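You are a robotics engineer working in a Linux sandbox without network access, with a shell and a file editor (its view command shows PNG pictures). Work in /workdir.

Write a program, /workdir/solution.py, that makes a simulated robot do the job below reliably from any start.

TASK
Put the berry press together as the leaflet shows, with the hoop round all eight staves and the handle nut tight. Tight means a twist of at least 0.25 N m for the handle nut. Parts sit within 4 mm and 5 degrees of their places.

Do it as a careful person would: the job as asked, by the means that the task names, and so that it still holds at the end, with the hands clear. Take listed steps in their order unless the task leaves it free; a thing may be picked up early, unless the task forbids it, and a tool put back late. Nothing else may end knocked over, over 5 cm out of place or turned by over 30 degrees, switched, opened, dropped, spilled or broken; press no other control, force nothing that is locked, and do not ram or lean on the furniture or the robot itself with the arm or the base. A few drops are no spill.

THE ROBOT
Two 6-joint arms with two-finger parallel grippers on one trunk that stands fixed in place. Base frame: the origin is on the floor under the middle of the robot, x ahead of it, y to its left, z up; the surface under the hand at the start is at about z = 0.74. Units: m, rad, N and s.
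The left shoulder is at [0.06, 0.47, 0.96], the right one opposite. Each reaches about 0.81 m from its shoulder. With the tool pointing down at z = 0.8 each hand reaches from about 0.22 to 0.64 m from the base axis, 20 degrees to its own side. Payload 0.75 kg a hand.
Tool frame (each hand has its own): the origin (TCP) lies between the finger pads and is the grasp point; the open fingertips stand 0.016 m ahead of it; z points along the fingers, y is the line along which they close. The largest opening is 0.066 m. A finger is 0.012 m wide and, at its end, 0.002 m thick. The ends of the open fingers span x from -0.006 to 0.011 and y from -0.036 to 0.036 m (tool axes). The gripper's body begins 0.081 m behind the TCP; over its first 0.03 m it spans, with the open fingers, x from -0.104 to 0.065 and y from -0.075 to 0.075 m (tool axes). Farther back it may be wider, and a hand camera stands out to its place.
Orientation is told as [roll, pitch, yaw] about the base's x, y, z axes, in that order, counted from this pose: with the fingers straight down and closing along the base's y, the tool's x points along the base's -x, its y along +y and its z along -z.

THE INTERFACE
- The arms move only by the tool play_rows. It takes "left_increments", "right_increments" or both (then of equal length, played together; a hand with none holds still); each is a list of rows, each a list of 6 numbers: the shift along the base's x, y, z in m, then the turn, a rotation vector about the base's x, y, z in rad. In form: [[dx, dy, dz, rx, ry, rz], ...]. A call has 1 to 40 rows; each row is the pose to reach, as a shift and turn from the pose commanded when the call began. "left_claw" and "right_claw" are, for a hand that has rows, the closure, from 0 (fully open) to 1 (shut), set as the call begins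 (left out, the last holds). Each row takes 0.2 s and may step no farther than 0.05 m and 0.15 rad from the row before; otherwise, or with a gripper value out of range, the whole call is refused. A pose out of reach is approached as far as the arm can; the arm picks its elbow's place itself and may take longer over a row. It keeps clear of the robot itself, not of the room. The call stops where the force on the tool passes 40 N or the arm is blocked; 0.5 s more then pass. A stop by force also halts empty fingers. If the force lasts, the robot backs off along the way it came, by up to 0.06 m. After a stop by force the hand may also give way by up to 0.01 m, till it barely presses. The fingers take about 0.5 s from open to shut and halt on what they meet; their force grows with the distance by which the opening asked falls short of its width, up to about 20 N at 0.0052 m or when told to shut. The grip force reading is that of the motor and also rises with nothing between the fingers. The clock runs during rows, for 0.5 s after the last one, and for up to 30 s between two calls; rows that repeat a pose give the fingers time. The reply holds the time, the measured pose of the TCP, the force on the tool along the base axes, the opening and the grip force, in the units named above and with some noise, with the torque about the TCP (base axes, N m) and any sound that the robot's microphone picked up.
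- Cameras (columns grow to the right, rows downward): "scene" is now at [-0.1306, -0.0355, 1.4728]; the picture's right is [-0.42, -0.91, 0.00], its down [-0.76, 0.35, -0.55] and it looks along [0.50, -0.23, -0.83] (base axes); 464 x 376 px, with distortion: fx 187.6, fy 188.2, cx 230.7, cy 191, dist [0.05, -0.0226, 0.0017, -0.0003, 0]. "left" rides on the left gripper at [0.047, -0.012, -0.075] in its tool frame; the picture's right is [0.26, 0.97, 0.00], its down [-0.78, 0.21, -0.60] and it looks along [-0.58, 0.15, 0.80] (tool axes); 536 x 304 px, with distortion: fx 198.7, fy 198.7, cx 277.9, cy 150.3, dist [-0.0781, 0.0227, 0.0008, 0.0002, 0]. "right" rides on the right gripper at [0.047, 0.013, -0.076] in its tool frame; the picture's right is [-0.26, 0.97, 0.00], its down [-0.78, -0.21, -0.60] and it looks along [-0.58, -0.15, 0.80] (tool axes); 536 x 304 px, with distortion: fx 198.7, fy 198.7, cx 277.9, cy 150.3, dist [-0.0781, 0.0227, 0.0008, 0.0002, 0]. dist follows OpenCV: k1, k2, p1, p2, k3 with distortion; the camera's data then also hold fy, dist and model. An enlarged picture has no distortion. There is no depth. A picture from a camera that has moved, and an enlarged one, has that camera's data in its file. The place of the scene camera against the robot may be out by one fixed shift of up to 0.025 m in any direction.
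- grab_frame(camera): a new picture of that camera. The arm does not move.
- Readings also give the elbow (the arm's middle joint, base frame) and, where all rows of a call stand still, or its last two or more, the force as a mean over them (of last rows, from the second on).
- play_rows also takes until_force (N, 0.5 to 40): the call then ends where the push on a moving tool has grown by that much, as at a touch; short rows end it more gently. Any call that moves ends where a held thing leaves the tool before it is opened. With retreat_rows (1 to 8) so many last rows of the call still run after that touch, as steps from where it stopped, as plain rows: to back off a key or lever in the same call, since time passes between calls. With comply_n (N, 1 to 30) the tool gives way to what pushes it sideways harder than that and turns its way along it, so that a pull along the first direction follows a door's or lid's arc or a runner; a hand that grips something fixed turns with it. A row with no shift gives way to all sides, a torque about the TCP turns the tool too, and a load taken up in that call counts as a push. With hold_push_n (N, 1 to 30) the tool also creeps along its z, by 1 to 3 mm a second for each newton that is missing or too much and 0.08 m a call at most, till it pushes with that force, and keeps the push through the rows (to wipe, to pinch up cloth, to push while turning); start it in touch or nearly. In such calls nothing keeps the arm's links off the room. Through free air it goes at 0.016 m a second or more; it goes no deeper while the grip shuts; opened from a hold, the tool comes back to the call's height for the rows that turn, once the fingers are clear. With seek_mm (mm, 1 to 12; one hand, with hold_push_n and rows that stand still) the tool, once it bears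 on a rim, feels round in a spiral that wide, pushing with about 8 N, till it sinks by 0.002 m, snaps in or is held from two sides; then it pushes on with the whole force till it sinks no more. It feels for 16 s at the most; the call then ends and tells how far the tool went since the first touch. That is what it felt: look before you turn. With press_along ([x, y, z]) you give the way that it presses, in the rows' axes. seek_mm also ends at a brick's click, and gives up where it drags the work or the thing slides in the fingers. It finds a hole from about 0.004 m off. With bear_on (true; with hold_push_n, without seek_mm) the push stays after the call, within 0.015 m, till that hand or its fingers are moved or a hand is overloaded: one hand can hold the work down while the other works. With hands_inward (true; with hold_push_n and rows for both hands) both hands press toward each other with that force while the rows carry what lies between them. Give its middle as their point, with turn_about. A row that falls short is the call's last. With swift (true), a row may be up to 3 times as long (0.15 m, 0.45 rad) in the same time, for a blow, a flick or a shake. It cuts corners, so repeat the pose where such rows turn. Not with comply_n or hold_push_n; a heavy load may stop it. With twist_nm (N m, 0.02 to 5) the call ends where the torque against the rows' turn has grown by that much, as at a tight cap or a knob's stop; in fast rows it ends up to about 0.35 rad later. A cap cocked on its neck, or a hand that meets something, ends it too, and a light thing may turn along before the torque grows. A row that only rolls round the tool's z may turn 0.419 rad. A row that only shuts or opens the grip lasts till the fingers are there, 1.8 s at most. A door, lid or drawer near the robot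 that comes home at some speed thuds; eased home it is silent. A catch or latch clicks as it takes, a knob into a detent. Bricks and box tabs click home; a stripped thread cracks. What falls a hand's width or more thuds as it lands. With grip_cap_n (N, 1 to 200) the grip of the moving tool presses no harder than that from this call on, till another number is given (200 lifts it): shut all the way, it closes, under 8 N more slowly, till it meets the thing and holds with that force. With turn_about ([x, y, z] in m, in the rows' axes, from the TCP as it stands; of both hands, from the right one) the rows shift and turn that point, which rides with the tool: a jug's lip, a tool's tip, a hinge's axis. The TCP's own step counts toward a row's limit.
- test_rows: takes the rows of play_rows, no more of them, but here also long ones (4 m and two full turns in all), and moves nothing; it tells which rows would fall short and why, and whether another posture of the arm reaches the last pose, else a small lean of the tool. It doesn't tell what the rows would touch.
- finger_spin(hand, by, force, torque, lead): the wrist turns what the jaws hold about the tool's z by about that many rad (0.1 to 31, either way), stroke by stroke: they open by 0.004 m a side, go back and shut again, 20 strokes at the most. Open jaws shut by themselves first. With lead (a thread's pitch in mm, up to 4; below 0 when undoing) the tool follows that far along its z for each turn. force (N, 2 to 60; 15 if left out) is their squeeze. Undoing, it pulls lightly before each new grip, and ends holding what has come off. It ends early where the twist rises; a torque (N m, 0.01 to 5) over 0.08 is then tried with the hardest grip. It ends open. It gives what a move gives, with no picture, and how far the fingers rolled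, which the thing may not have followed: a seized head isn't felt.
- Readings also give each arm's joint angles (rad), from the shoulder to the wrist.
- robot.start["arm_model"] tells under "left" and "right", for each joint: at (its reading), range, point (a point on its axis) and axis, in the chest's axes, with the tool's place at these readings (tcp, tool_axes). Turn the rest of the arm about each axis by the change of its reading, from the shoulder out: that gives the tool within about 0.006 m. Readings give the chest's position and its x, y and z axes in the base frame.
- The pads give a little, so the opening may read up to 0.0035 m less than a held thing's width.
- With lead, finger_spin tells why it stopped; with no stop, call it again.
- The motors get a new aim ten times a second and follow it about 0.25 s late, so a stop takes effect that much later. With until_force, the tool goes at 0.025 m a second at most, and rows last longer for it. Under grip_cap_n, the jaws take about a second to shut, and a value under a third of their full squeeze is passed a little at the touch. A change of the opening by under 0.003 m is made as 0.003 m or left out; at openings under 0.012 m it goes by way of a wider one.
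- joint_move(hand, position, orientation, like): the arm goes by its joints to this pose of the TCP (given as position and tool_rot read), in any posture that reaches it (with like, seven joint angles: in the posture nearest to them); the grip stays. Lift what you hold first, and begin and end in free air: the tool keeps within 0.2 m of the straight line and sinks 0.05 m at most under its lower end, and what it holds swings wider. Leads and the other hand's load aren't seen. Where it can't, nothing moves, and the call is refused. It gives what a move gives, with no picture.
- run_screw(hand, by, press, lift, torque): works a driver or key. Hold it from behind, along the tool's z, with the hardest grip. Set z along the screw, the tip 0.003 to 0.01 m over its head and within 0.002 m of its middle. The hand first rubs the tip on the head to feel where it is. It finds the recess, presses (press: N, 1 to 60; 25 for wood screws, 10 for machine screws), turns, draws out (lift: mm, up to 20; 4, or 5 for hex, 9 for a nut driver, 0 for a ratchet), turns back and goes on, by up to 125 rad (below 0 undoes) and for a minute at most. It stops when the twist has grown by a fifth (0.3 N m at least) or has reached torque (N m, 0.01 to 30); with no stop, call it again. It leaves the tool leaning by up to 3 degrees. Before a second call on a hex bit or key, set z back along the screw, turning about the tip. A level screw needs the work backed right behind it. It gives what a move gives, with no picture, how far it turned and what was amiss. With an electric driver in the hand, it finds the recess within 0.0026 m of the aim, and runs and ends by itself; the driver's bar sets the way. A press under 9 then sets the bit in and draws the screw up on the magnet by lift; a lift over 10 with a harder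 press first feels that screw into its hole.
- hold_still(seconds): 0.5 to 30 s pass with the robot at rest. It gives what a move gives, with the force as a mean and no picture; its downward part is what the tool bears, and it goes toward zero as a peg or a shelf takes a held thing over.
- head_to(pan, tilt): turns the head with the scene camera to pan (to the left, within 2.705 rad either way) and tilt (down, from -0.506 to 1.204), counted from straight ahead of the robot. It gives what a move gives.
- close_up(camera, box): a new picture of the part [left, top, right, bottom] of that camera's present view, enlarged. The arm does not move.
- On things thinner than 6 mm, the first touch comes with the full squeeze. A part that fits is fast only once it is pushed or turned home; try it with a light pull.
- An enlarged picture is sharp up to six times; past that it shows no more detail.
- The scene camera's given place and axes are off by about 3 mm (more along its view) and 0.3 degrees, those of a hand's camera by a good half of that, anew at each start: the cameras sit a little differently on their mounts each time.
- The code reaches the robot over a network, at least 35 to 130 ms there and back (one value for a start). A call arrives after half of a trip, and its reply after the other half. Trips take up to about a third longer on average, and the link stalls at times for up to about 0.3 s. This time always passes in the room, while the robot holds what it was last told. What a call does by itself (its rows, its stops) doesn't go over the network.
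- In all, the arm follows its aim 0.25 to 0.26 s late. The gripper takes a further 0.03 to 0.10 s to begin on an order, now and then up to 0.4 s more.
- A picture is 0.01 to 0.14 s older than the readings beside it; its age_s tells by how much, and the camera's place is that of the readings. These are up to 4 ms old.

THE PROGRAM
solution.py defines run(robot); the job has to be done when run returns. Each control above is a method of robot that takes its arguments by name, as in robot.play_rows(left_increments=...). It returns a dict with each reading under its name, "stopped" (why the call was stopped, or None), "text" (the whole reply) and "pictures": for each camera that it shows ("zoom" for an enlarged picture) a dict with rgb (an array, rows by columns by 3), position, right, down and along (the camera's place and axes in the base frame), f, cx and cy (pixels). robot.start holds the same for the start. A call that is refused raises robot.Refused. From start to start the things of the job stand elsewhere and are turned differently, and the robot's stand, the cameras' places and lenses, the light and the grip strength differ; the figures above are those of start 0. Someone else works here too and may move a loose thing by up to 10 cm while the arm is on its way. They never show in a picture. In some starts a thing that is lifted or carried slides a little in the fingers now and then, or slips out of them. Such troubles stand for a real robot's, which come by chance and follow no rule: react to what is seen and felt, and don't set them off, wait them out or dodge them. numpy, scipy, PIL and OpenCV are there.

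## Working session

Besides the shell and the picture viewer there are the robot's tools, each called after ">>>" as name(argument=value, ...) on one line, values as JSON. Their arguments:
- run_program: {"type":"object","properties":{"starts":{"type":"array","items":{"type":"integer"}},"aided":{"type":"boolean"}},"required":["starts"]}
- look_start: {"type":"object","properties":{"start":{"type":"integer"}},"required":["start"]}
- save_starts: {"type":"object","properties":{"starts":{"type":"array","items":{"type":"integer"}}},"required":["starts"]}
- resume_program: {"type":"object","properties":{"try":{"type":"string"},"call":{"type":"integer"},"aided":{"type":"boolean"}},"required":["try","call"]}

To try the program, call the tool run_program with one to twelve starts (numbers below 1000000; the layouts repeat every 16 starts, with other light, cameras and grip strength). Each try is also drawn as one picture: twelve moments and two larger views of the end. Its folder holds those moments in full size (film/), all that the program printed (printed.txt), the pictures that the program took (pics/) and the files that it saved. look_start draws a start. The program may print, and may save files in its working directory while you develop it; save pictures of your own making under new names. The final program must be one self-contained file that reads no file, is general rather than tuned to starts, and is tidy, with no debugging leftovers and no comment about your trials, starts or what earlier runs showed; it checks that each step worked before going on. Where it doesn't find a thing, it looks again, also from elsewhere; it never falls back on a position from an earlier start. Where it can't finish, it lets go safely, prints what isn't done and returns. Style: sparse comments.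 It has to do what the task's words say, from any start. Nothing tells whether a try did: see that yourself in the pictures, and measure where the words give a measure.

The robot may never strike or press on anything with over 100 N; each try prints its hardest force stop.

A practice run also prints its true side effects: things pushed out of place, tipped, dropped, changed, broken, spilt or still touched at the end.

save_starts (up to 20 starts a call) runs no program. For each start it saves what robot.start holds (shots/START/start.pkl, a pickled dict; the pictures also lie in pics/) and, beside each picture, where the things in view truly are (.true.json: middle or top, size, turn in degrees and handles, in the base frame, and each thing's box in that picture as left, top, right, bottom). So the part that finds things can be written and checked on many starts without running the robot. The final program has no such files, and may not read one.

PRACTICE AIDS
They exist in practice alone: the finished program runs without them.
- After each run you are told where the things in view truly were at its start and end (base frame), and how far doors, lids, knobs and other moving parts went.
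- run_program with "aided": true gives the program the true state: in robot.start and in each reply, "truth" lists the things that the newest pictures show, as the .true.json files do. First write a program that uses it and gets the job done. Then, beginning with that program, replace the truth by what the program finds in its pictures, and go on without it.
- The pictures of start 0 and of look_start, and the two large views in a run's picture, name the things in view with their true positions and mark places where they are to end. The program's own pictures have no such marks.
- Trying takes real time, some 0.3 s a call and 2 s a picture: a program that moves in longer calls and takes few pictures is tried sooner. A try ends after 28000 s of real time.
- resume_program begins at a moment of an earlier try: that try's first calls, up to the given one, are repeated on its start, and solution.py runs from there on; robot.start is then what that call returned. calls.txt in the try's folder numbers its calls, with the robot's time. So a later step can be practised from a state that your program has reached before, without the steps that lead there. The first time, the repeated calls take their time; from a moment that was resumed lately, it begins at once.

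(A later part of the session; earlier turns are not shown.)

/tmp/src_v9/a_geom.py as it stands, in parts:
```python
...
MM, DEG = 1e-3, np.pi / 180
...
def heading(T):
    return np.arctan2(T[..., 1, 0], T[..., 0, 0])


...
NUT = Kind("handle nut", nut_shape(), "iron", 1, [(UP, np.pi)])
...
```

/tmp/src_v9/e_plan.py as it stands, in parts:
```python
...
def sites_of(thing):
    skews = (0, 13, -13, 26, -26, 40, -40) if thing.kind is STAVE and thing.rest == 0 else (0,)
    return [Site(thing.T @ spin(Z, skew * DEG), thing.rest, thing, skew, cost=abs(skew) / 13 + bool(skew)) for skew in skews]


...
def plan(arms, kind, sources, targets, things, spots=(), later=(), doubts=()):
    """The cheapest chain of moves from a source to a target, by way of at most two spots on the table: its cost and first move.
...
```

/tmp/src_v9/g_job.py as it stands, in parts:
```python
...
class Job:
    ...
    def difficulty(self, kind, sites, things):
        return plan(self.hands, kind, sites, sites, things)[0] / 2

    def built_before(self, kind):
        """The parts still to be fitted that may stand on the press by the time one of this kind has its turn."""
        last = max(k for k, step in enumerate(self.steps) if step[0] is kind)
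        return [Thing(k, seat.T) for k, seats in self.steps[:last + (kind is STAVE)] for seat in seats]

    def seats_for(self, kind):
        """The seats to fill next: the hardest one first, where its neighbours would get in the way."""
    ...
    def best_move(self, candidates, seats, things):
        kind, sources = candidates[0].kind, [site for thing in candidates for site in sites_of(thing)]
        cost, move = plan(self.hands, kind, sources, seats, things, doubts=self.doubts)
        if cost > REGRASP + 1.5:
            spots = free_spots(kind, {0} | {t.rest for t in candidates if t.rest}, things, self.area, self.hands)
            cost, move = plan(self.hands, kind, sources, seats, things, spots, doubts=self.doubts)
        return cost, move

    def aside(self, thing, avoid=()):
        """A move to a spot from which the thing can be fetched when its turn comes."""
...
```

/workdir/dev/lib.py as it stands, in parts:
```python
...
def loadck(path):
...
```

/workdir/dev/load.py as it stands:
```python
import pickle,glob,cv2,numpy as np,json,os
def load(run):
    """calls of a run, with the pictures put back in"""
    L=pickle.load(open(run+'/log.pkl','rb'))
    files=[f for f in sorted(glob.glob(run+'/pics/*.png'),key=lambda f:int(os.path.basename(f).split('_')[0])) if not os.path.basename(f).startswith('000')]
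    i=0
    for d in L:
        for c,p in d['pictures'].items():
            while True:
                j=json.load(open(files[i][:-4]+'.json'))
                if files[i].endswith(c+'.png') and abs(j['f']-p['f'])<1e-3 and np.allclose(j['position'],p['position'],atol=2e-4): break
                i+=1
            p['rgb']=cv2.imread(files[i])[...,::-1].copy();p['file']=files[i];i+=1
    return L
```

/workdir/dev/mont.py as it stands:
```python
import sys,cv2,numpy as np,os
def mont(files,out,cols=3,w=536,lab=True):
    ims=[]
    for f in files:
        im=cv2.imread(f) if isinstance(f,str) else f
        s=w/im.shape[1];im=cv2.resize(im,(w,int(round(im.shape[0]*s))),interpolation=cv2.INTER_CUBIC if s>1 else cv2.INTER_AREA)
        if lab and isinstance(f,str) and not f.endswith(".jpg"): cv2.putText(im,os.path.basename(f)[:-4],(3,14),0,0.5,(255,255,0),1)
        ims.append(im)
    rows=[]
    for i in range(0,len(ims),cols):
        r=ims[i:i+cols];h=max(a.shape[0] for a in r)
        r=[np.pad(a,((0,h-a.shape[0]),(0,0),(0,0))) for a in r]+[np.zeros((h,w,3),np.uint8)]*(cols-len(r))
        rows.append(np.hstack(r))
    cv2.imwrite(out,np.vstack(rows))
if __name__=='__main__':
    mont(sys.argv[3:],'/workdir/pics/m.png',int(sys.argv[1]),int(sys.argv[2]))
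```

View /workdir/pics/m.png

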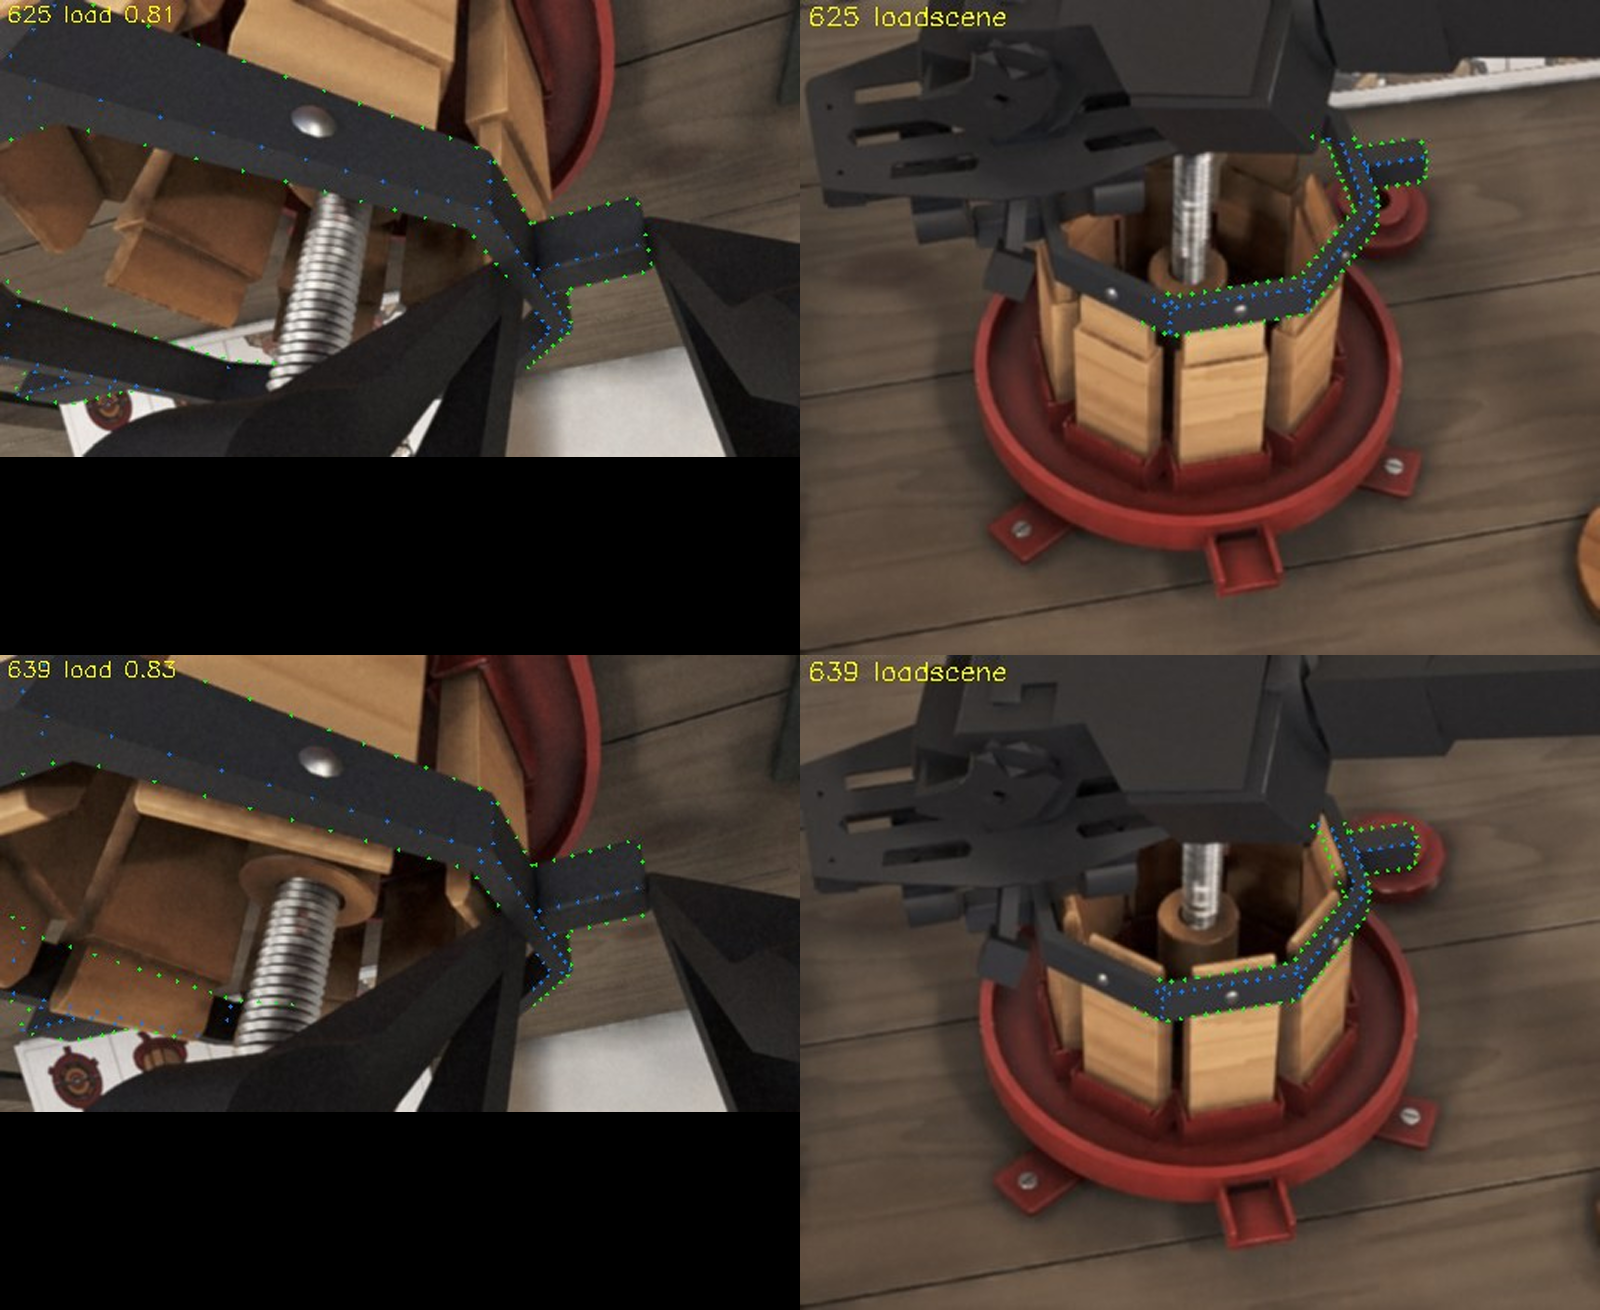

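```bash
cd /workdir; cat dev/lib.py | head -60; ls runs/044_start107/ck* | tr '\n' ' '; grep -E "PICK (handle|spacer)|BASE|cal " runs/036_start75/log.txt | cut -c1-170 | grep -v "cal " ; grep "cal right" runs/044_start107/log.txt | tail -1;  grep "cal left" runs/044_start107/log.txt | tail -1
```

```text
import sys,glob,pickle,time;sys.path[:0]=['/workdir/dev']
for _f in sorted(glob.glob('/workdir/src/[a-y]_*.py')): exec(compile(open(_f).read(),_f,'exec'),globals())
from load import load
from mont import mont
np.set_printoptions(precision=2,suppress=True,linewidth=200)
KN={'basket stave':STAVE,'screw sleeve':SLEEVE,'oak pressing disc':DISC,'spacer block':SPACER,'thrust head':HEAD,'brass ring':RING,'iron hoop':HOOP,'handle nut':NUT}
def runs(): return [glob.glob('/workdir/runs/00[56]_start%d'%s)[0] for s in range(16)]
def campose(p): return pose(p['position'],np.array([p['right'],p['down'],p['along']]).T)
def mkview(p,T=None,**k): return View(p['rgb'],campose(p) if T is None else T,p['f'],(p['cx'],p['cy']),**k)
def draw(view,things,k=2,crop=None,others=(),text=None):
    im=cv2.resize((np.clip((view.rgb-6)*130/np.exp(view.tint[0])*.9,0,255)).astype(np.uint8)[...,::-1],None,fx=k,fy=k,interpolation=cv2.INTER_CUBIC);A=[]
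    for t in things:
        P,o,ol,_=t.kind.shape.edges(apply(inv(t.T),view.eye)[0]);P=apply(t.T,P);v=view.unhidden(P,[x for x in things if x is not t]+list(others)+view.blockers)
        U=(view.project(P[v])+.5)*k-.5;A.append(U)
        for u,l in zip(U,ol[v]): cv2.circle(im,tuple(int(a) for a in np.round(u*16)),14,(0,255,0) if l else (255,120,0),-1,shift=4)
        if text and len(U): cv2.putText(im,text(t),tuple(int(a) for a in U.mean(0)),0,.5,(255,255,255),1)
    if crop:
        U=np.vstack(A)
        if len(U):
            c=((U.min(0)+U.max(0))/2).astype(int);h=int(np.ptp(U,axis=0).max()/2+crop);im=np.pad(im,((h,h),(h,h),(0,0)));im=im[c[1]:c[1]+2*h,c[0]:c[0]+2*h]
    return im
def sceneview(s):
    L=load(runs()[s]);P=[d['pictures']['zoom'] for d in L[4:17]];rgb,f,c=mosaic(P);v=View(rgb,campose(P[0]),f,c);B=find_base(v)
    B0=pose([B[0,3],B[1,3],TABLE],rot(Z*heading(B)));v.T=B0@inv(B)@v.T;return v,B0,L
def top(v,c,half,z,res=.4):
    g=np.stack(np.meshgrid(np.arange(-half,half,res),np.arange(-half,half,res)),-1)*MM;P=np.dstack([c[0]-g[...,1],c[1]-g[...,0],np.full(g.shape[:2],z)])
    return np.clip(cv2.remap(v.rgb,v.project(P).astype(np.float32),None,cv2.INTER_CUBIC)*150/np.exp(v.tint[0]),0,255).astype(np.uint8)[...,::-1].copy()
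import json
KK={k.name:k for k in PARTS+(RACK,PEG,BASE,SCREW)}
def runviews(run):
    "call -> (View, record) for the hand views of a run"
    d='/workdir/runs/'+run;J=[(json.load(open(f)),f[:-4]+'png') for f in sorted(glob.glob(d+'/pics/*_zoom.json'),key=lambda f:int(f.split('/')[-1].split('_')[0]))];out={};k=0
    for v in pickle.load(open(d+'/views.pkl','rb')):
        while abs(J[k][0]['f']-v['f'])+abs(J[k][0]['cx']-v['centre'][0])+abs(J[k][0]['cy']-v['centre'][1])>.3: k+=1
        v['file']=J[k][1];k+=1;out[v['call']]=v
    return out
def viewof(v):
    fingers=[Thing(kind,v['tool']@pose(Y*side*v['gap']/2)) for kind,side in zip(FINGERS,(1,-1))]
    return View(cv2.imread(v['file'])[...,::-1],v['T'],v['f'],v['centre'],fingers,v['tint'])
def thingsof(v): return [Thing(KK[n],T,r) for n,T,r in v['things']]
def plot(panels,file='/workdir/pics/m.png',W=1300,H=140):
    "panels: lists of series, each scaled on its own"
    im=np.full((H*len(panels),W,3),255,np.uint8)
    for i,p in enumerate(panels):
        for n,(s,c) in enumerate(zip(p,[(255,0,0),(0,0,255),(0,150,0),(0,0,0)])):
            s=np.asarray(s,float);u=np.c_[np.linspace(5,W-5,len(s)),H*i+H-8-(s-s.min())/(np.ptp(s)+1e-12)*(H-24)].astype(np.int32)
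            cv2.polylines(im,[u],False,c,1,cv2.LINE_AA);cv2.putText(im,'%.2f..%.2f'%(s.min(),s.max()),(5+170*n,H*i+12),0,.45,c,1)
    cv2.imwrite(file,im)
def loadck(path):
    "a Job from a dev checkpoint"
    N={k.name:k for k in PARTS+(RACK,PEG,BASE,SCREW,ELBOW_ROOM)};N.update({"g%s%d"%(k.name,i):g for k,gs in GRASPS.items() for i,g in enumerate(gs)})
    class Un(pickle.Unpickler):
        def persistent_load(s,k):
            if k=='robot': return None
            if k.startswith('img'): return np.zeros((*map(int,k[3:].split(',')),3),np.uint8)
            return globals()[k[3:]] if k.startswith('cls') else N.get(k)
    return Un(open('/workdir/runs/'+path,'rb')).load()[0]
runs/044_start107/ck0084.pkl runs/044_start107/ck0134.pkl runs/044_start107/ck0202.pkl runs/044_start107/ck0245.pkl runs/044_start107/ck0288.pkl runs/044_start107/ck0322.pkl runs/044_start107/ck0374.pkl runs/044_start107/ck0436.pkl runs/044_start107/ck0486.pkl runs/044_start107/ck0516.pkl runs/044_start107/ck0560.pkl runs/044_start107/ck0647.pkl runs/044_start107/ck0696.pkl runs/044_start107/ck0736.pkl runs/044_start107/ck0784.pkl runs/044_start107/ck0832.pkl runs/044_start107/ck0876.pkl runs/044_start107/ck0893.pkl runs/044_start107/ck0907.pkl runs/044_start107/ck0921.pkl runs/044_start107/ck0935.pkl runs/044_start107/ck0949.pkl runs/044_start107/ck0963.pkl runs/044_start107/ck0977.pkl runs/044_start107/ck0991.pkl runs/044_start107/ck1005.pkl  185.3 #114 BASE [470.8 -57.1 740. ] -0.36640340115329506 true shift [-23.6  -7.    0. ]
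1324.8 #1268 PICK spacer right at [335.5  55.1 749. ] rest 0 w 54 tilt 24 skew 0 cost 1.8 to [470.8 -57.1 873.5] None real 2562
1365.6 #1307 PICK spacer left at [659.7 301.1 749. ] rest 0 w 54 tilt 40 skew 0 cost 2.9 to [470.8 -57.1 891.5] None real 2636
1384.6 #1334 PICK spacer left at [614.3 351.4 749. ] rest 0 w 54 tilt 35 skew 0 cost 5.0 to [470.8 -57.1 891.5] None real 2674
1530.8 #1467 PICK handle nut right at [ 577.7 -139.9  752. ] rest 0 w 35 tilt 54 skew 0 cost 11.6 to [470.8 -57.1 946. ] None real 2971
 134.1 #77   cal right sup 0.91 [-0.3 -0.4 -0.1] [-0.2 -0.  -0.1] bias [-1.2 -0.3  0.5  3.6  0.4 -2.7] shift [-17.6  -4.2   1.5] mount [-1.6  0.2  0.7]
  73.8 #47   cal left sup 0.86 [-0.6 -0.7 -0.3] [-0.5  0.2 -0.2] bias [-1.1  0.2  0.6  4.2  0.   2.1] shift [-18.9  -5.7   1.3] mount [ 0.   1.5 -2.1]
```

View /workdir/runs/044_start107/v0893_overview.jpg

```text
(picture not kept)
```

```bash
cd /workdir/dev; export OMP_NUM_THREADS=1 OPENBLAS_NUM_THREADS=1; cat > t_nut107.py <<'E'
from lib import *
for ck in ('044_start107/ck0134.pkl','044_start107/ck0560.pkl','044_start107/ck0876.pkl'):
    j=loadck(ck); nut=[t for t in j.loose if t.kind is NUT][0]
    fixed=j.press+j.fixed+j.placed; s=sites_of(nut)
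    print(ck,nut.centre/MM,heading(nut.T)/DEG,'now %.2f'%j.difficulty(NUT,s,fixed),'later %.2f'%j.difficulty(NUT,s,fixed+j.built_before(NUT)),'all %.2f'%j.difficulty(NUT,s,j.things), 'nofix %.2f'%j.difficulty(NUT,s,j.press+j.placed))
    c,m=plan(j.hands,NUT,s,s,fixed); print('  src',m and (m.arm.name,m.grasp.width,np.degrees(np.arccos(-(m.source.T@m.turn@m.grasp.T)[2,2]))))
    t=time.time(); c,m=j.best_move([nut],j.seats_for(NUT),j.things); print('  best',c,m and (m.arm.name,m.target.T[:3,3]/MM),time.time()-t)
    m=j.aside(nut); print('  aside',m and (m.arm.name,m.target.T[:3,3]/MM))
E
python3 t_nut107.py; cat t_plan.py; sed -n 1,160p ../src/d_arm.py
```

```text
044_start107/ck0134.pkl [ 580.31 -133.97  752.  ] 28.950554419260172 now 7.39 later 7.75 all 7.39 nofix 7.39
  src ('right', 0.035, np.float64(40.00000000000001))
  best 10.828091082544823 ('right', array([473.69, -51.15, 946.  ])) 1.2519843578338623
  aside ('right', array([ 300., -460.,  740.]))
044_start107/ck0560.pkl [ 580.31 -133.97  752.  ] 28.950554419260172 now 7.39 later 7.75 all 7.39 nofix 7.39
  src ('right', 0.035, np.float64(40.00000000000001))
  best 10.828091082544823 ('right', array([473.69, -51.15, 946.  ])) 1.2937345504760742
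  aside ('right', array([ 300., -460.,  740.]))
044_start107/ck0876.pkl [ 580.31 -133.97  752.  ] 28.950554419260172 now inf later inf all inf nofix inf
  src None
  best inf None 1.5359265804290771
  aside None
from lib import *
from multiprocessing import Pool
cv2.setNumThreads(1)
def world(s):
    B,lf,F=pickle.load(open('/workdir/dev/true%d.pkl'%s,'rb'))
    things=[Thing(KK[n],T,r) for n,T,r in F]
    fixed=press_at(B)+[Thing(Kind('leaflet',Shape([lf/MM],step=.05)),pose(Z*TABLE))]+[t for t in things if t.kind in(RACK,PEG)]
    return B,fixed,[t for t in things if t.kind in PARTS]
def desc(m):
    return '%s w%.0f tilt %.0f skew %d from %s rest %s to %s %s'%(m.arm.name[0],m.grasp.width*1e3,np.degrees(np.arccos(min(1,-(m.source.T@m.turn@m.grasp.T)[2,2]))),m.source.skew,m.source.thing.centre[:2],m.source.rest,m.target.T[:2,3],m.target.rest)
_bm=Job.best_move
def bm(s,*a):
    c,m=_bm(s,*a)
    if m is not None: m.cost=c
    return c,m
Job.best_move=bm
Move.cost=99
def one(s):
    B,fixed,loose=world(s%16);job=Job.__new__(Job);job.hands=[Arm('left'),Arm('right')];job.press,job.fixed,job.placed,job.loose=fixed[:2],fixed[2:],[],loose
    if s>=16:
        r=np.random.default_rng(s)
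        for h in job.hands: h.bias=r.normal(0,[1.1,.45,.55,3,1.5,2.6])*DEG
    job.area=np.zeros((0,2));job.note([]);job.doubts=[];job.steps=leaflet_steps(B);out='start %d B %s\n'%(s,B[:2,3]);t0=time.time();nm=0
    def do(m,seats):
        k=m.source.thing.kind;loose.remove(m.source.thing)
        if m.target.rest is None: job.placed.append(Thing(k,raised(m.target.T,-.015*(k is HOOP))));seats.remove(m.target if k is not NUT else seats[0])
        else: loose.append(Thing(k,m.target.T,m.target.rest))
    for kind,seats in job.steps:
        for _ in range(5*(kind is STAVE and not job.placed[1:])):
            m=job.early_move()
            if not m: break
            nm+=1;out+='  early %s %s\n'%(m.source.thing.kind.name,desc(m));do(m,[])
        for _ in range(16):
            if not seats: break
            try: m=job.next_move(kind)
            except Trouble as e:
                out+='  FAIL %s %s\n'%(e,[(t.centre[:2].round(2),t.rest) for t in loose if t.kind is kind]);job.placed+=[Thing(kind,x.T) for x in seats];seats.clear();break
            nm+=1;k=m.source.thing.kind
            if m.cost>LIM or k is HEAD and m.grasp.width<.05 or k in (HEAD,RING) and m.cost>7: out+='  %s%s %.1f %s\n'%('' if k is kind else 'CLEAR ',k.name,m.cost,desc(m))
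            do(m,seats)
        else: out+='  LOOP\n';break
    return out+'  moves %d time %.0f'%(nm,time.time()-t0)
LIM=float(__import__('os').environ.get('LIM',14))
if __name__=='__main__':
    for m in Pool(2).imap(one,[int(a) for a in sys.argv[1:]] or range(16)): print(m,flush=True)


# ---------------------------------------------------------------- the arms

LOW = np.array([-2.2, -1.7, 0.45, -2.9, 0.22, -3.0])
HIGH = np.array([2.2, 1.2, 2.7, 2.9, 2.13, 3.0])
EASE = np.array([0.3, 0.15, 0.6, 1.4, 0.3, 0.4])
PLAY = np.array([5.5, 10.5, 8, 3, 2, 5]) * 1e-3  # how far friction lets each joint trail its aim
DOWN = np.diag([-1.0, 1, -1])
TIP = np.array([3.5, 0, 16]) * MM
DECK_EDGE = np.array([0.174, 0, 0.834])
HAND_CORE = np.array([(0, 0, -190), (0, 0, -145), (0, 42, -95), (0, -42, -95), (28, 0, -90), (-75, 0, -120), (0, 28, -40), (0, -28, -40), (0, 0, 4)]) * MM

GRIPPER = Kind("gripper", Shape([box(29, 79, -115, -77), slab(25, 72, -33, 33, -109, -66), slab(-114, -25, -30, 30, -154, -92),
                                 box(39, 44, -239, -111)], step=0.1))
FOREARM = Kind("forearm", Shape([drum(40, -40, 320)], step=0.1))


def skin(shape, step):
    """Points spread over a shape's surface."""
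    points = []
    for corners in shape.pieces:
        for triangle in corners[ConvexHull(corners).simplices]:
            n = int(2 * norm(triangle - np.roll(triangle, 1, 0)).max() / step) + 1
            points.append(np.array([(i, j, n - i - j) for i in range(n + 1) for j in range(n + 1 - i)]) @ triangle / n)
    points = np.vstack([shape.corners] + points)
    return points[np.unique(np.rint(points / step), axis=0, return_index=True)[1]]


FINGER_SKIN, GRIPPER_SKIN, FOREARM_SKIN = (skin(k.shape, s * MM) for k, s in ((FINGERS[0], 5), (GRIPPER, 13), (FOREARM, 20)))


def hand_points(gap):
    finger = FINGER_SKIN + Y * gap / 2
    return np.vstack([finger, finger * [1, -1, 1], GRIPPER_SKIN])


class Arm:
    """An arm's geometry as its motors read it, and the errors of that reading."""

    def __init__(self, name):
        self.name = name
        self.shoulder = np.array([0.06, 0.47 if name == "left" else -0.47, 0.96])
        self.shift, self.bias = np.zeros(3), np.zeros(6)
        self.park = self.inverse(pose(self.shoulder * [0, 1.06, 0] + [0.29, 0, 1.15], DOWN))

    def links(self, q):
        forearm = pose(self.shoulder) @ spin(Z, q[..., 0]) @ spin(Y, q[..., 1]) @ pose([0.06, 0, 0.3]) @ spin(Y, q[..., 2])
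        return forearm, forearm @ pose(Z * 0.3) @ spin(Z, q[..., 3]) @ spin(Y, q[..., 4]) @ spin(Z, q[..., 5]) @ pose(Z * 0.2)

    def forward(self, q):
        return self.links(q)[1]

    def inverse(self, T):
        x, y, z = np.moveaxis(T[..., :3, 3] - 0.2 * T[..., :3, 2] - self.shoulder, -1, 0)
        pan, out, upper = np.arctan2(y, x), np.hypot(x, y), np.hypot(0.06, 0.3)
        reach = np.hypot(out, z)
        lean = np.arctan2(out, z) - np.arccos(((upper ** 2 + reach ** 2 - 0.09) / (2 * upper * reach)).clip(-1, 1))
        lift, fore = lean - np.arctan2(0.06, 0.3), np.arctan2(out - upper * np.sin(lean), z - upper * np.cos(lean))
        M = (spin(Y, -fore) @ spin(Z, -pan) @ T)[..., :3, :3]
        return np.stack([pan, lift, wrap(fore - lift), np.arctan2(M[..., 1, 2], M[..., 0, 2]), np.arccos(M[..., 2, 2].clip(-1, 1)),
                         np.arctan2(M[..., 2, 1], -M[..., 2, 0])], -1)

    def strain(self, q, leeway=0.0):
        """How awkward postures are; infinite out of reach or too near the robot's own deck."""
        out = 0.06 * np.cos(q[..., 1]) + 0.3 * (np.sin(q[..., 1]) + np.sin(q[..., 1] + q[..., 2]))
        room = np.concatenate([np.minimum(q - LOW, HIGH - q) / EASE, (out[..., None] - 0.16) / 0.08, np.ones_like(q[..., :1])], -1)
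        able = (room > -leeway).all(-1)
        over = (apply(self.forward(q[able]), HAND_CORE) - DECK_EDGE)[..., ::2]
        room[able, -1:] = (norm(over.clip(0)).min(-1, keepdims=True) - 0.048) / 0.018
        return np.where((room > -leeway).all(-1), (1 - room).clip(0) ** 2 @ [3, 3, 7, 3, 4, 3, 3, 3], np.inf)

    def tool_at(self, q):
        return pose(self.shift) @ self.forward(q + self.bias)

    def joints(self, T):
        return self.inverse(pose(-self.shift) @ T) - self.bias

    def body(self, q, carried):
        """Points on the forearm and the given ones, which ride on the tool."""
        forearm, tool = (pose(self.shift) @ T for T in self.links(q + self.bias))
        return np.concatenate([apply(forearm, FOREARM_SKIN), apply(tool, carried)], -2)


class Terrain:
    """The table as a height map, grown by a series of margins (mm)."""

    CORNER = np.array([0.05, -1.05, TABLE])
    MARGINS = np.array([0, 1, 2, 3, 5, 7, 10, 14, 20, 28])

    def __init__(self, things):
        height = np.full((900, 1800), -99, np.int16)
        pieces = [(apply(t.T, p) - self.CORNER) / MM for t in things for p in t.kind.shape.pieces]
        for piece in sorted(pieces, key=lambda p: p[:, 2].max()):
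            cv2.fillConvexPoly(height, cv2.convexHull(np.rint(piece[:, 1::-1]).astype(np.int32)), round(piece[:, 2].max()))
        levels = []
        for margin in range(self.MARGINS[-1] + 1):
            if margin in self.MARGINS:
                levels.append(height)
            height = cv2.dilate(height, cv2.getStructuringElement(cv2.MORPH_RECT if margin % 2 else cv2.MORPH_CROSS, (3, 3)))
        self.levels = np.stack(levels, -1)

    def clearance(self, points):
        """For each set of points, its distance (mm) from the things; none if it touches the table."""
        p = ((points - self.CORNER) / MM).reshape(-1, 3)
        i, j = np.rint(p[:, :2]).astype(int).clip(0, [899, 1799]).T
        near = p[:, 2] < self.levels[i, j, -1] + self.MARGINS[-1]
        clear = np.where(p[:, 2] < 1, 0.0, self.MARGINS[-1])
        above = p[near, 2:] - self.levels[i[near], j[near]]
        clear[near] = np.minimum(clear[near], np.maximum(above, np.r_[0, self.MARGINS[:-1]]).min(1))
        return clear.reshape(points.shape[:-1]).min(-1)


def route(arm, start, goal, carried, terrain):
    """Postures, one for each row, that lead over the things and slow down near them."""

    def detours(q, wide):
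        """Postures near one end of the way, over it or also to its sides, each with its cost."""
        T = arm.tool_at(q)
        inward = unit((arm.shoulder - T[:3, 3]) * [1, 1, 0])
        shifts = [Z * up + inward * back for up in (0.03, 0.07, 0.11, 0.16) for back in (0, up / 2)]
        if wide:
            shifts += [Z * up + side * out for side in around(inward[None], 8) for up, out in ((0.01, 0.07), (0.05, 0.06), (0.05, 0.13), (0.11, 0.11))]
        found = arm.joints(pose(np.vstack(shifts)) @ T)
        costs = arm.strain(found) + 40 * ramp(found[:, 2], 0.62, 0.45)
        return [(q, 0)] + [(p, cost) for p, cost in zip(found, costs) if np.isfinite(cost) and np.abs(p - q).max() < 1.2]

    def leg(a, b):
        key = a.tobytes() + b.tobytes()
        if key not in legs:
            qs = np.linspace(a, b, int(np.abs((b - a) * [0.6, 0.6, 0.5, 0.25, 0.25, 0.12]).sum() / 0.025) + 2)
            T, points = arm.tool_at(qs), arm.body(qs, carried)
            clear, low = terrain.clearance(points), points[..., 2].min(1) - TABLE
            clear = np.minimum(clear[1:], clear[:-1])
            step = offset(T[1:], T[:-1])
            rows = np.maximum(norm(step[:, :3]) / 0.04, norm(step[:, 3:]) / 0.125) * (1 + 3 * ramp(clear, 26, 4))
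            risk = 12 * ramp(clear, 10, 0) ** 2 * rows + 500 * norm(step[:, :2]) * ramp(low[1:], 0.125, 0.07)
            blocked = (clear < 1) & (norm(T[1:, :3, 3] - first) > 0.04)
            legs[key] = qs[1:], rows, (rows + risk).sum() + (np.inf if blocked.any() else 0)
        return legs[key]

    legs, first, best, least = {}, arm.tool_at(start)[:3, 3], None, np.inf
    for wide in (False, True):
        outs = [(a, cost + leg(start, a)[2]) for a, cost in detours(start, wide)]
        ins = [(b, cost + leg(b, goal)[2]) for b, cost in detours(goal, wide)]
        ends = sorted(((out + back, a, b) for a, out in outs for b, back in ins), key=lambda end: end[0])[:400]
        for middle, (cost, a, b) in itertools.product(([], [arm.park]), ends):
            stops = [a, *middle, b]
            if cost + np.abs(np.diff(stops, axis=0)).max(1).sum() * 7 < least:
                cost += sum(leg(p, q)[2] for p, q in itertools.pairwise(stops))
                if cost < least:
                    best, least = [start, *stops, goal], cost
        if least < 150:
            break
    if best is None:
        raise Trouble("no free way for the arm")
    parts = [leg(p, q) for p, q in itertools.pairwise(best)]
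    qs, clock = np.vstack([start] + [p[0] for p in parts]), np.r_[0, np.cumsum(np.concatenate([p[1] for p in parts]))]
    ticks = np.linspace(0, clock[-1], int(clock[-1]) + 2)[1:]
    return np.array([np.interp(ticks, clock, joint) for joint in qs.T]).T
```

```bash
cd /workdir; wc -l src/*; cat src/f_hand.py
```

```text
  246 src/a_geom.py
  171 src/b_see.py
  164 src/c_find.py
  160 src/d_arm.py
  187 src/e_plan.py
  290 src/f_hand.py
  596 src/g_job.py
 1814 total


# ---------------------------------------------------------------- the hands and their cameras

EMPTY = 2 * MM


def camera_pose(picture):
    axes = np.array([picture[k] for k in ("right", "down", "along")]).T
    return pose(picture["position"], Rotation.from_matrix(axes).as_matrix())


def pixels_of(lens, T, points):
    local = apply(inv(T), points)
    return local[:, :2] / local[:, 2:].clip(0.01) * lens["f"] + [lens["cx"], lens["cy"]]


def close_up(robot, camera, pixels, margin):
    size = np.array(robot.start["pictures"][camera]["rgb"].shape[1::-1])
    low, high = (pixels.min(0) - margin).clip(0, size), (pixels.max(0) + margin).clip(0, size)
    half = size / 2 * np.clip(((high - low) / size).max(), 1 / 6, 1)
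    middle = ((low + high) / 2).clip(half, size - half)
    return robot.close_up(camera=camera, box=np.r_[middle - half, middle + half].clip(0).tolist())["pictures"]["zoom"]


def corners_of(things):
    return np.vstack([apply(t.T, t.kind.shape.corners) for t in things])


class Hand(Arm):
    def __init__(self, robot, name):
        super().__init__(name)
        self.robot, self.lens = robot, robot.start["pictures"][name]
        self.slack, self.tint, self.held, self.grasp = np.zeros(6), None, None, None
        self.read(robot.start)
        self.given_mount = self.mount = inv(self.forward(self.q)) @ camera_pose(self.lens)

    def read(self, reply):
        turn = Rotation.from_euler("xyz", reply[self.name + "_tool_rot"]).as_matrix()
        self.q = self.inverse(pose(reply[self.name + "_position"], turn @ DOWN))
        self.gap, self.reply, self.settled = reply[self.name + "_finger_gap"], reply, False

    @property
    def tool(self):
        return self.tool_at(self.q)

    @property
    def load(self):
        return Thing(self.held.kind, self.tool @ self.held.T)

    @property
    def foot(self):
        return self.held.T[:3, 3]

    @property
    def fingers(self):
        return [Thing(kind, self.tool @ pose(Y * side * self.gap / 2)) for kind, side in zip(FINGERS, (1, -1))]

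    @property
    def limbs(self):
        return self.fingers + [Thing(GRIPPER, self.tool), Thing(FOREARM, pose(self.shift) @ self.links(self.q + self.bias)[0])]

    def play(self, path, opening=None, pressing=False, midway=False, **options):
        """Follows postures, one a row, aiming past them by the joints' play; tells why it stopped, if it did.

        While pressing, what the arm falls short by is kept as a push; the next plain move takes it back."""
        start, aims = self.q, [self.q + self.slack]
        slack = self.slack if pressing else self.slack.clip(-1.3 * PLAY, 1.3 * PLAY)
        for before, goal in itertools.pairwise([start, *path]):
            slack = slack + np.clip(3 * (goal - before), np.minimum(0, -0.9 * PLAY - slack), np.maximum(0, 0.9 * PLAY - slack))
            for n in itertools.count(2):
                T = self.forward(between := np.linspace(aims[-1], goal + slack, n))
                if (norm(offset(T[1:], T[:-1]).reshape(-1, 2, 3)) < [0.048, 0.145]).all():
                    break
            aims += list(between[1:])
        if len(aims) > 41 or np.min(path, axis=0)[2] < min(0.33, start[2] - 0.01):
            raise Trouble(f"the {self.name} arm cannot reach there")
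        if opening is not None:
            options[self.name + "_claw"] = float(np.clip(1 - opening / 0.066, 0, 1))
        rows = offset(self.forward(np.array(aims[1:])), self.forward(aims[0]))
        self.read(self.robot.play_rows(**{self.name + "_increments": rows.tolist()}, **options))
        moved = self.q - start
        if self.reply["stopped"]:
            self.slack = self.slack * ("until_force" in options)
        elif not midway and np.abs(path[-1] - start).max() > (0.15 if pressing else 0.06):
            self.slack = slack
        elif pressing or midway:
            self.slack = aims[-1] - self.q
        else:
            self.slack = np.clip(aims[-1] - self.q, -1.3 * PLAY, 1.3 * PLAY)
            self.slack += 0.6 * ramp(np.abs(moved), 0.0015, 0.006) * (np.sign(moved) * PLAY - self.slack)
        return self.reply["stopped"]

    def follow(self, path, opening=None):
        parts = np.array_split(np.vstack([path, path[-1:]]), len(path) // 28 + 1)
        for part in parts:
            if self.play(part, opening, midway=part is not parts[-1]):
                raise Trouble(f"the {self.name} arm was stopped on its way: {self.reply['stopped']}")
            if norm(offset(self.tool, self.tool_at(part[-1]))[:3]) > 0.04:
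                raise Trouble(f"the {self.name} arm fell short")

    def slide(self, T, speed=0.05, **options):
        """Moves the tool in a straight line."""
        step = offset(T, self.tool)
        n = min(30, int(max(norm(step[:3]) / speed / 0.2, norm(step[3:]) / 0.1)) + 1)
        return self.play(self.joints(nudged(self.tool, np.outer(np.arange(1, n + 1) / n, step))), **options)

    def miss(self, T, point):
        return (apply(self.tool, point) - apply(T, point))[0]

    def servo(self, T, point=TIP, within=(0.7, 0.7, 1.0)):
        """Corrects the tool until a point that rides with it lies within so many mm of its place, asking less with each try."""
        for lenience in 1 + (np.arange(10) / 5) ** 2:
            if max(norm(self.miss(T, point) / within) / MM, norm(offset(self.tool, T)[3:]) / (0.9 * DEG)) < lenience or self.play([self.joints(T)]):
                return

    def approach(self, T):
        """Covers the last stretch to a pose in short steps, unless the fingers are held back twice running."""
        way, held_back = unit(-self.miss(T, TIP)), 0
        while (left := -self.miss(T, TIP) @ way) > 3 * MM:
            rest = max(0, left - 8 * MM)
            stopped = self.slide(pose(-way * rest) @ T, pressing=True)
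            held_back = (held_back + left - rest) * (-self.miss(T, TIP) @ way > left - 1.5 * MM)
            if stopped or held_back > 12 * MM:
                raise Trouble("the fingers met something on their way")

    def feel(self, T, point, force, speed=0.025, patience=2):
        """Goes toward a pose until it is there or is held back; tells how far the point still has to go."""
        way = unit(-self.miss(T, point))

        def left():
            return -self.miss(T, point) @ way

        def gives():
            """A short plain push, which takes up the joints' friction: that would pass for a touch."""
            before = left()
            self.slide(pose(-way * max(0, before - 3 * MM)) @ T, pressing=True)
            return before - left() > 1.3 * MM

        gives()
        for _ in range(25):
            before = left()
            if before < 2 * MM or not self.slide(T, speed, until_force=force, pressing=True) and left() < 3 * MM:
                break
            if before - left() < 4 * MM < left() + 2 * MM and not any(gives() for _ in range(patience)):
                break
        return left()

    def grip(self, opening):
        self.play([self.q] * 3, opening)

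    def take(self, T, grasp):
        self.approach(T)
        self.servo(T, within=(1, 1, 1.2))
        self.grip(0)
        if not grasp.fits(self.gap):
            raise Trouble("the fingers missed their grip")
        self.grasp = grasp

    def lower(self, aim, beyond, force):
        """Lowers the load until it bears on something; tells how far above its aim it is."""
        self.feel(raised(aim, -beyond), self.foot, force)
        return self.miss(aim, self.foot)[2]

    def ease_down(self, aim):
        """Sets the load on its seat from just above, starting over rather than dragging it; tells whether it got there."""
        for lenience in 1 + (np.arange(26) / 22) ** 2:
            self.servo(raised(aim, 4.5 * MM), self.foot, (0.7, 0.7, 1.5))
            for height, enough in ((1.5, 0.3), (0, 0.4), (-0.6, 0.9), (-1, 1.8)):
                self.slide(raised(aim, height * MM))
                miss = self.miss(aim, self.foot) / MM
                if miss[2] < 2.5 and norm(miss[:2]) > 0.7 * lenience:
                    break
                if miss[2] < enough:
                    return True
        return False

    def let_go(self, opening=None):
        thing, self.held = self.held and self.load, None
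        self.grip(opening or self.grasp.loose)
        self.slide(backed(self.tool, BACK[-1]))
        return thing

    def withdraw(self):
        """Loosens the fingers and backs them away from whatever they are near."""
        self.grip(min(0.066, self.gap + 6 * MM))
        for away in (backed(self.tool, 0.04), raised(self.tool, 0.04)):
            if np.isfinite(self.strain(self.joints(away), 0.15)):
                return self.slide(away)

    def look(self, points, margin=14):
        if not self.settled:
            self.read(self.robot.hold_still(seconds=0.5))
            self.settled = True
        picture = close_up(self.robot, self.name, pixels_of(self.lens, self.tool @ self.mount, points), margin)
        view = View(picture["rgb"], self.tool @ self.mount, picture["f"], (picture["cx"], picture["cy"]), self.fingers, self.tint)
        self.tint = view.tint if self.tint is None else self.tint
        return view


class Head:
    """The scene camera, turned to the table."""

    def __init__(self, robot):
        robot.head_to(pan=-0.2, tilt=0.92)
        self.robot, self.lens = robot, robot.grab_frame(camera="scene")["pictures"]["scene"]
        self.correction, self.tint = np.eye(4), None

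    def overview(self, blockers):
        grid = np.mgrid[ZONE[0, 0]:ZONE[1, 0]:20j, ZONE[0, 1]:ZONE[1, 1]:40j, TABLE:TABLE + 0.06:2j].reshape(3, -1).T
        pixels = pixels_of(self.lens, camera_pose(self.lens), grid)
        tile = np.array(self.lens["rgb"].shape[1::-1]) / 5.9
        cells, counts = np.unique((pixels - pixels.min(0)) // tile, axis=0, return_counts=True)
        boxes = [pixels] + [pixels.min(0) + tile * [cell, cell + 1] for cell in cells[counts > 12]]
        pictures = [close_up(self.robot, "scene", corners, 4) for corners in boxes]
        rgb, f, centre = mosaic(pictures)
        view = View(rgb, self.correction @ camera_pose(pictures[0]), f, centre, blockers)
        self.tint = view.tint
        return view

    def look(self, points, blockers, margin=6):
        picture = close_up(self.robot, "scene", pixels_of(self.lens, self.correction @ camera_pose(self.lens), points), margin)
        return View(picture["rgb"], self.correction @ camera_pose(picture), picture["f"], (picture["cx"], picture["cy"]), blockers, self.tint)


class Calibration:
    """Finds the arms' joint errors, the cameras' mounts and the scene's shift from sightings of the base."""

    SPREAD = np.r_[np.array([20, 20, 8]) * MM, 0.5 * DEG, np.tile(np.r_[[2.5 * DEG] * 6, [1.5 * MM] * 3, [0.2 * DEG] * 3], 2)]

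    def __init__(self, hands, base):
        self.hands, self.surveyed, self.x = hands, base, np.zeros(len(self.SPREAD))
        self.sightings = {hand: [] for hand in hands}

    def add(self, hand, view, fit, base):
        noise = inv(fit.info + prior(50, 10)) + inv(prior(0.4, 0.12, view.T, fit.pivot))
        middle = inv(base) @ pose(fit.pivot)
        self.sightings[hand].append((hand.q, inv(view.T) @ fit.motion @ pose(fit.pivot), middle, np.linalg.cholesky(inv(noise)).T))
        self.x = least_squares(self.misfit, self.x, loss="soft_l1", f_scale=2.5, max_nfev=12).x
        self.misfit(self.x)

    def misfit(self, x):
        errors = x * self.SPREAD
        self.base, misfits = self.surveyed @ spin(Z, errors[3]), [x]
        for hand, own in zip(self.hands, errors[4:].reshape(2, 12)):
            hand.shift, hand.bias, hand.mount = errors[:3], own[:6], nudged(hand.given_mount, own[6:])
            if self.sightings[hand]:
                q, seen, middle, weight = map(np.array, zip(*self.sightings[hand]))
                misfits.append((weight @ offset(hand.tool_at(q) @ hand.mount @ seen, self.base @ middle)[..., None]).ravel())
        return np.concatenate(misfits)


def sight_base(view, base, others):
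    """Fits the base in a view whose own pose may be far out; gives the fit and the pose it started from."""
    red = cv2.morphologyEx((view.colour("red") > 0.5).astype(np.uint8), cv2.MORPH_CLOSE, np.ones((5, 5)))
    labels = cv2.connectedComponents(red)[1]
    if not labels.any():
        return None, base
    patch = ndimage.binary_fill_holes(labels == np.bincount(labels[labels > 0]).argmax())
    tries, random = [], np.random.default_rng(0)
    for k in range(12):
        T = base @ pose(R=rot(random.normal(0, [2.5, 2.5, 4]) * DEG * (k > 0)))
        for _ in range(3 * (k != 1)):
            shown = view.mask([Thing(BASE, T)]) > view.mask(view.blockers + others)
            if shown.any():
                middle = T[:3, 3] + Z * 0.04
                pixel = view.project(middle) + (np.argwhere(patch).mean(0) - np.argwhere(shown).mean(0))[::-1]
                depth = view.f / view.scale(middle) * np.clip(shown.sum() / patch.sum(), 0.8, 1.25) ** 0.5
                T = pose(apply(view.T, np.r_[(pixel - view.centre) / view.f, 1] * depth)[0] - middle) @ T
        for reaches in ((7, 5, 3.5, 2.5, 1.5), (3, 2, 1.3, 0.8)):
            start, fit = T, Fit([view], press_at(T), prior(10, 4), reaches, others=others)
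            T = fit.motion @ T
        tries.append((fit, start))
        if fit.support > 0.8:
            break
    return max(tries, key=lambda t: t[0].support)


def lookouts(hand, target, distances, terrain, floor):
    """Postures from which a hand's camera has a point in clear view."""
    random = np.random.default_rng(0)
    n, to = 1500, target - hand.shoulder
    R = (spin(Z, np.arctan2(to[1], to[0]) + random.uniform(-1.2, 1.2, n)) @ spin(Y, random.uniform(-1.2, 0.2, n))
         @ pose(R=DOWN) @ spin(Z, random.uniform(-2.5, 2.5, n)))
    ahead = hand.mount[:3, 3] + np.outer(random.uniform(*distances, n), unit(np.array([-0.3, -5 * hand.mount[1, 3], 1])))
    q = hand.joints(pose(target) @ R @ pose(-ahead))
    q = q[hand.strain(q) < 1.5]
    points = hand.body(q, hand_points(0.066)[::3])
    roomy = np.min([terrain.clearance(points + shift * 0.03) for shift in (X, Y, -Y)], axis=0) >= 20
    return q[roomy & (points[..., 2].min(1) > floor)]
```

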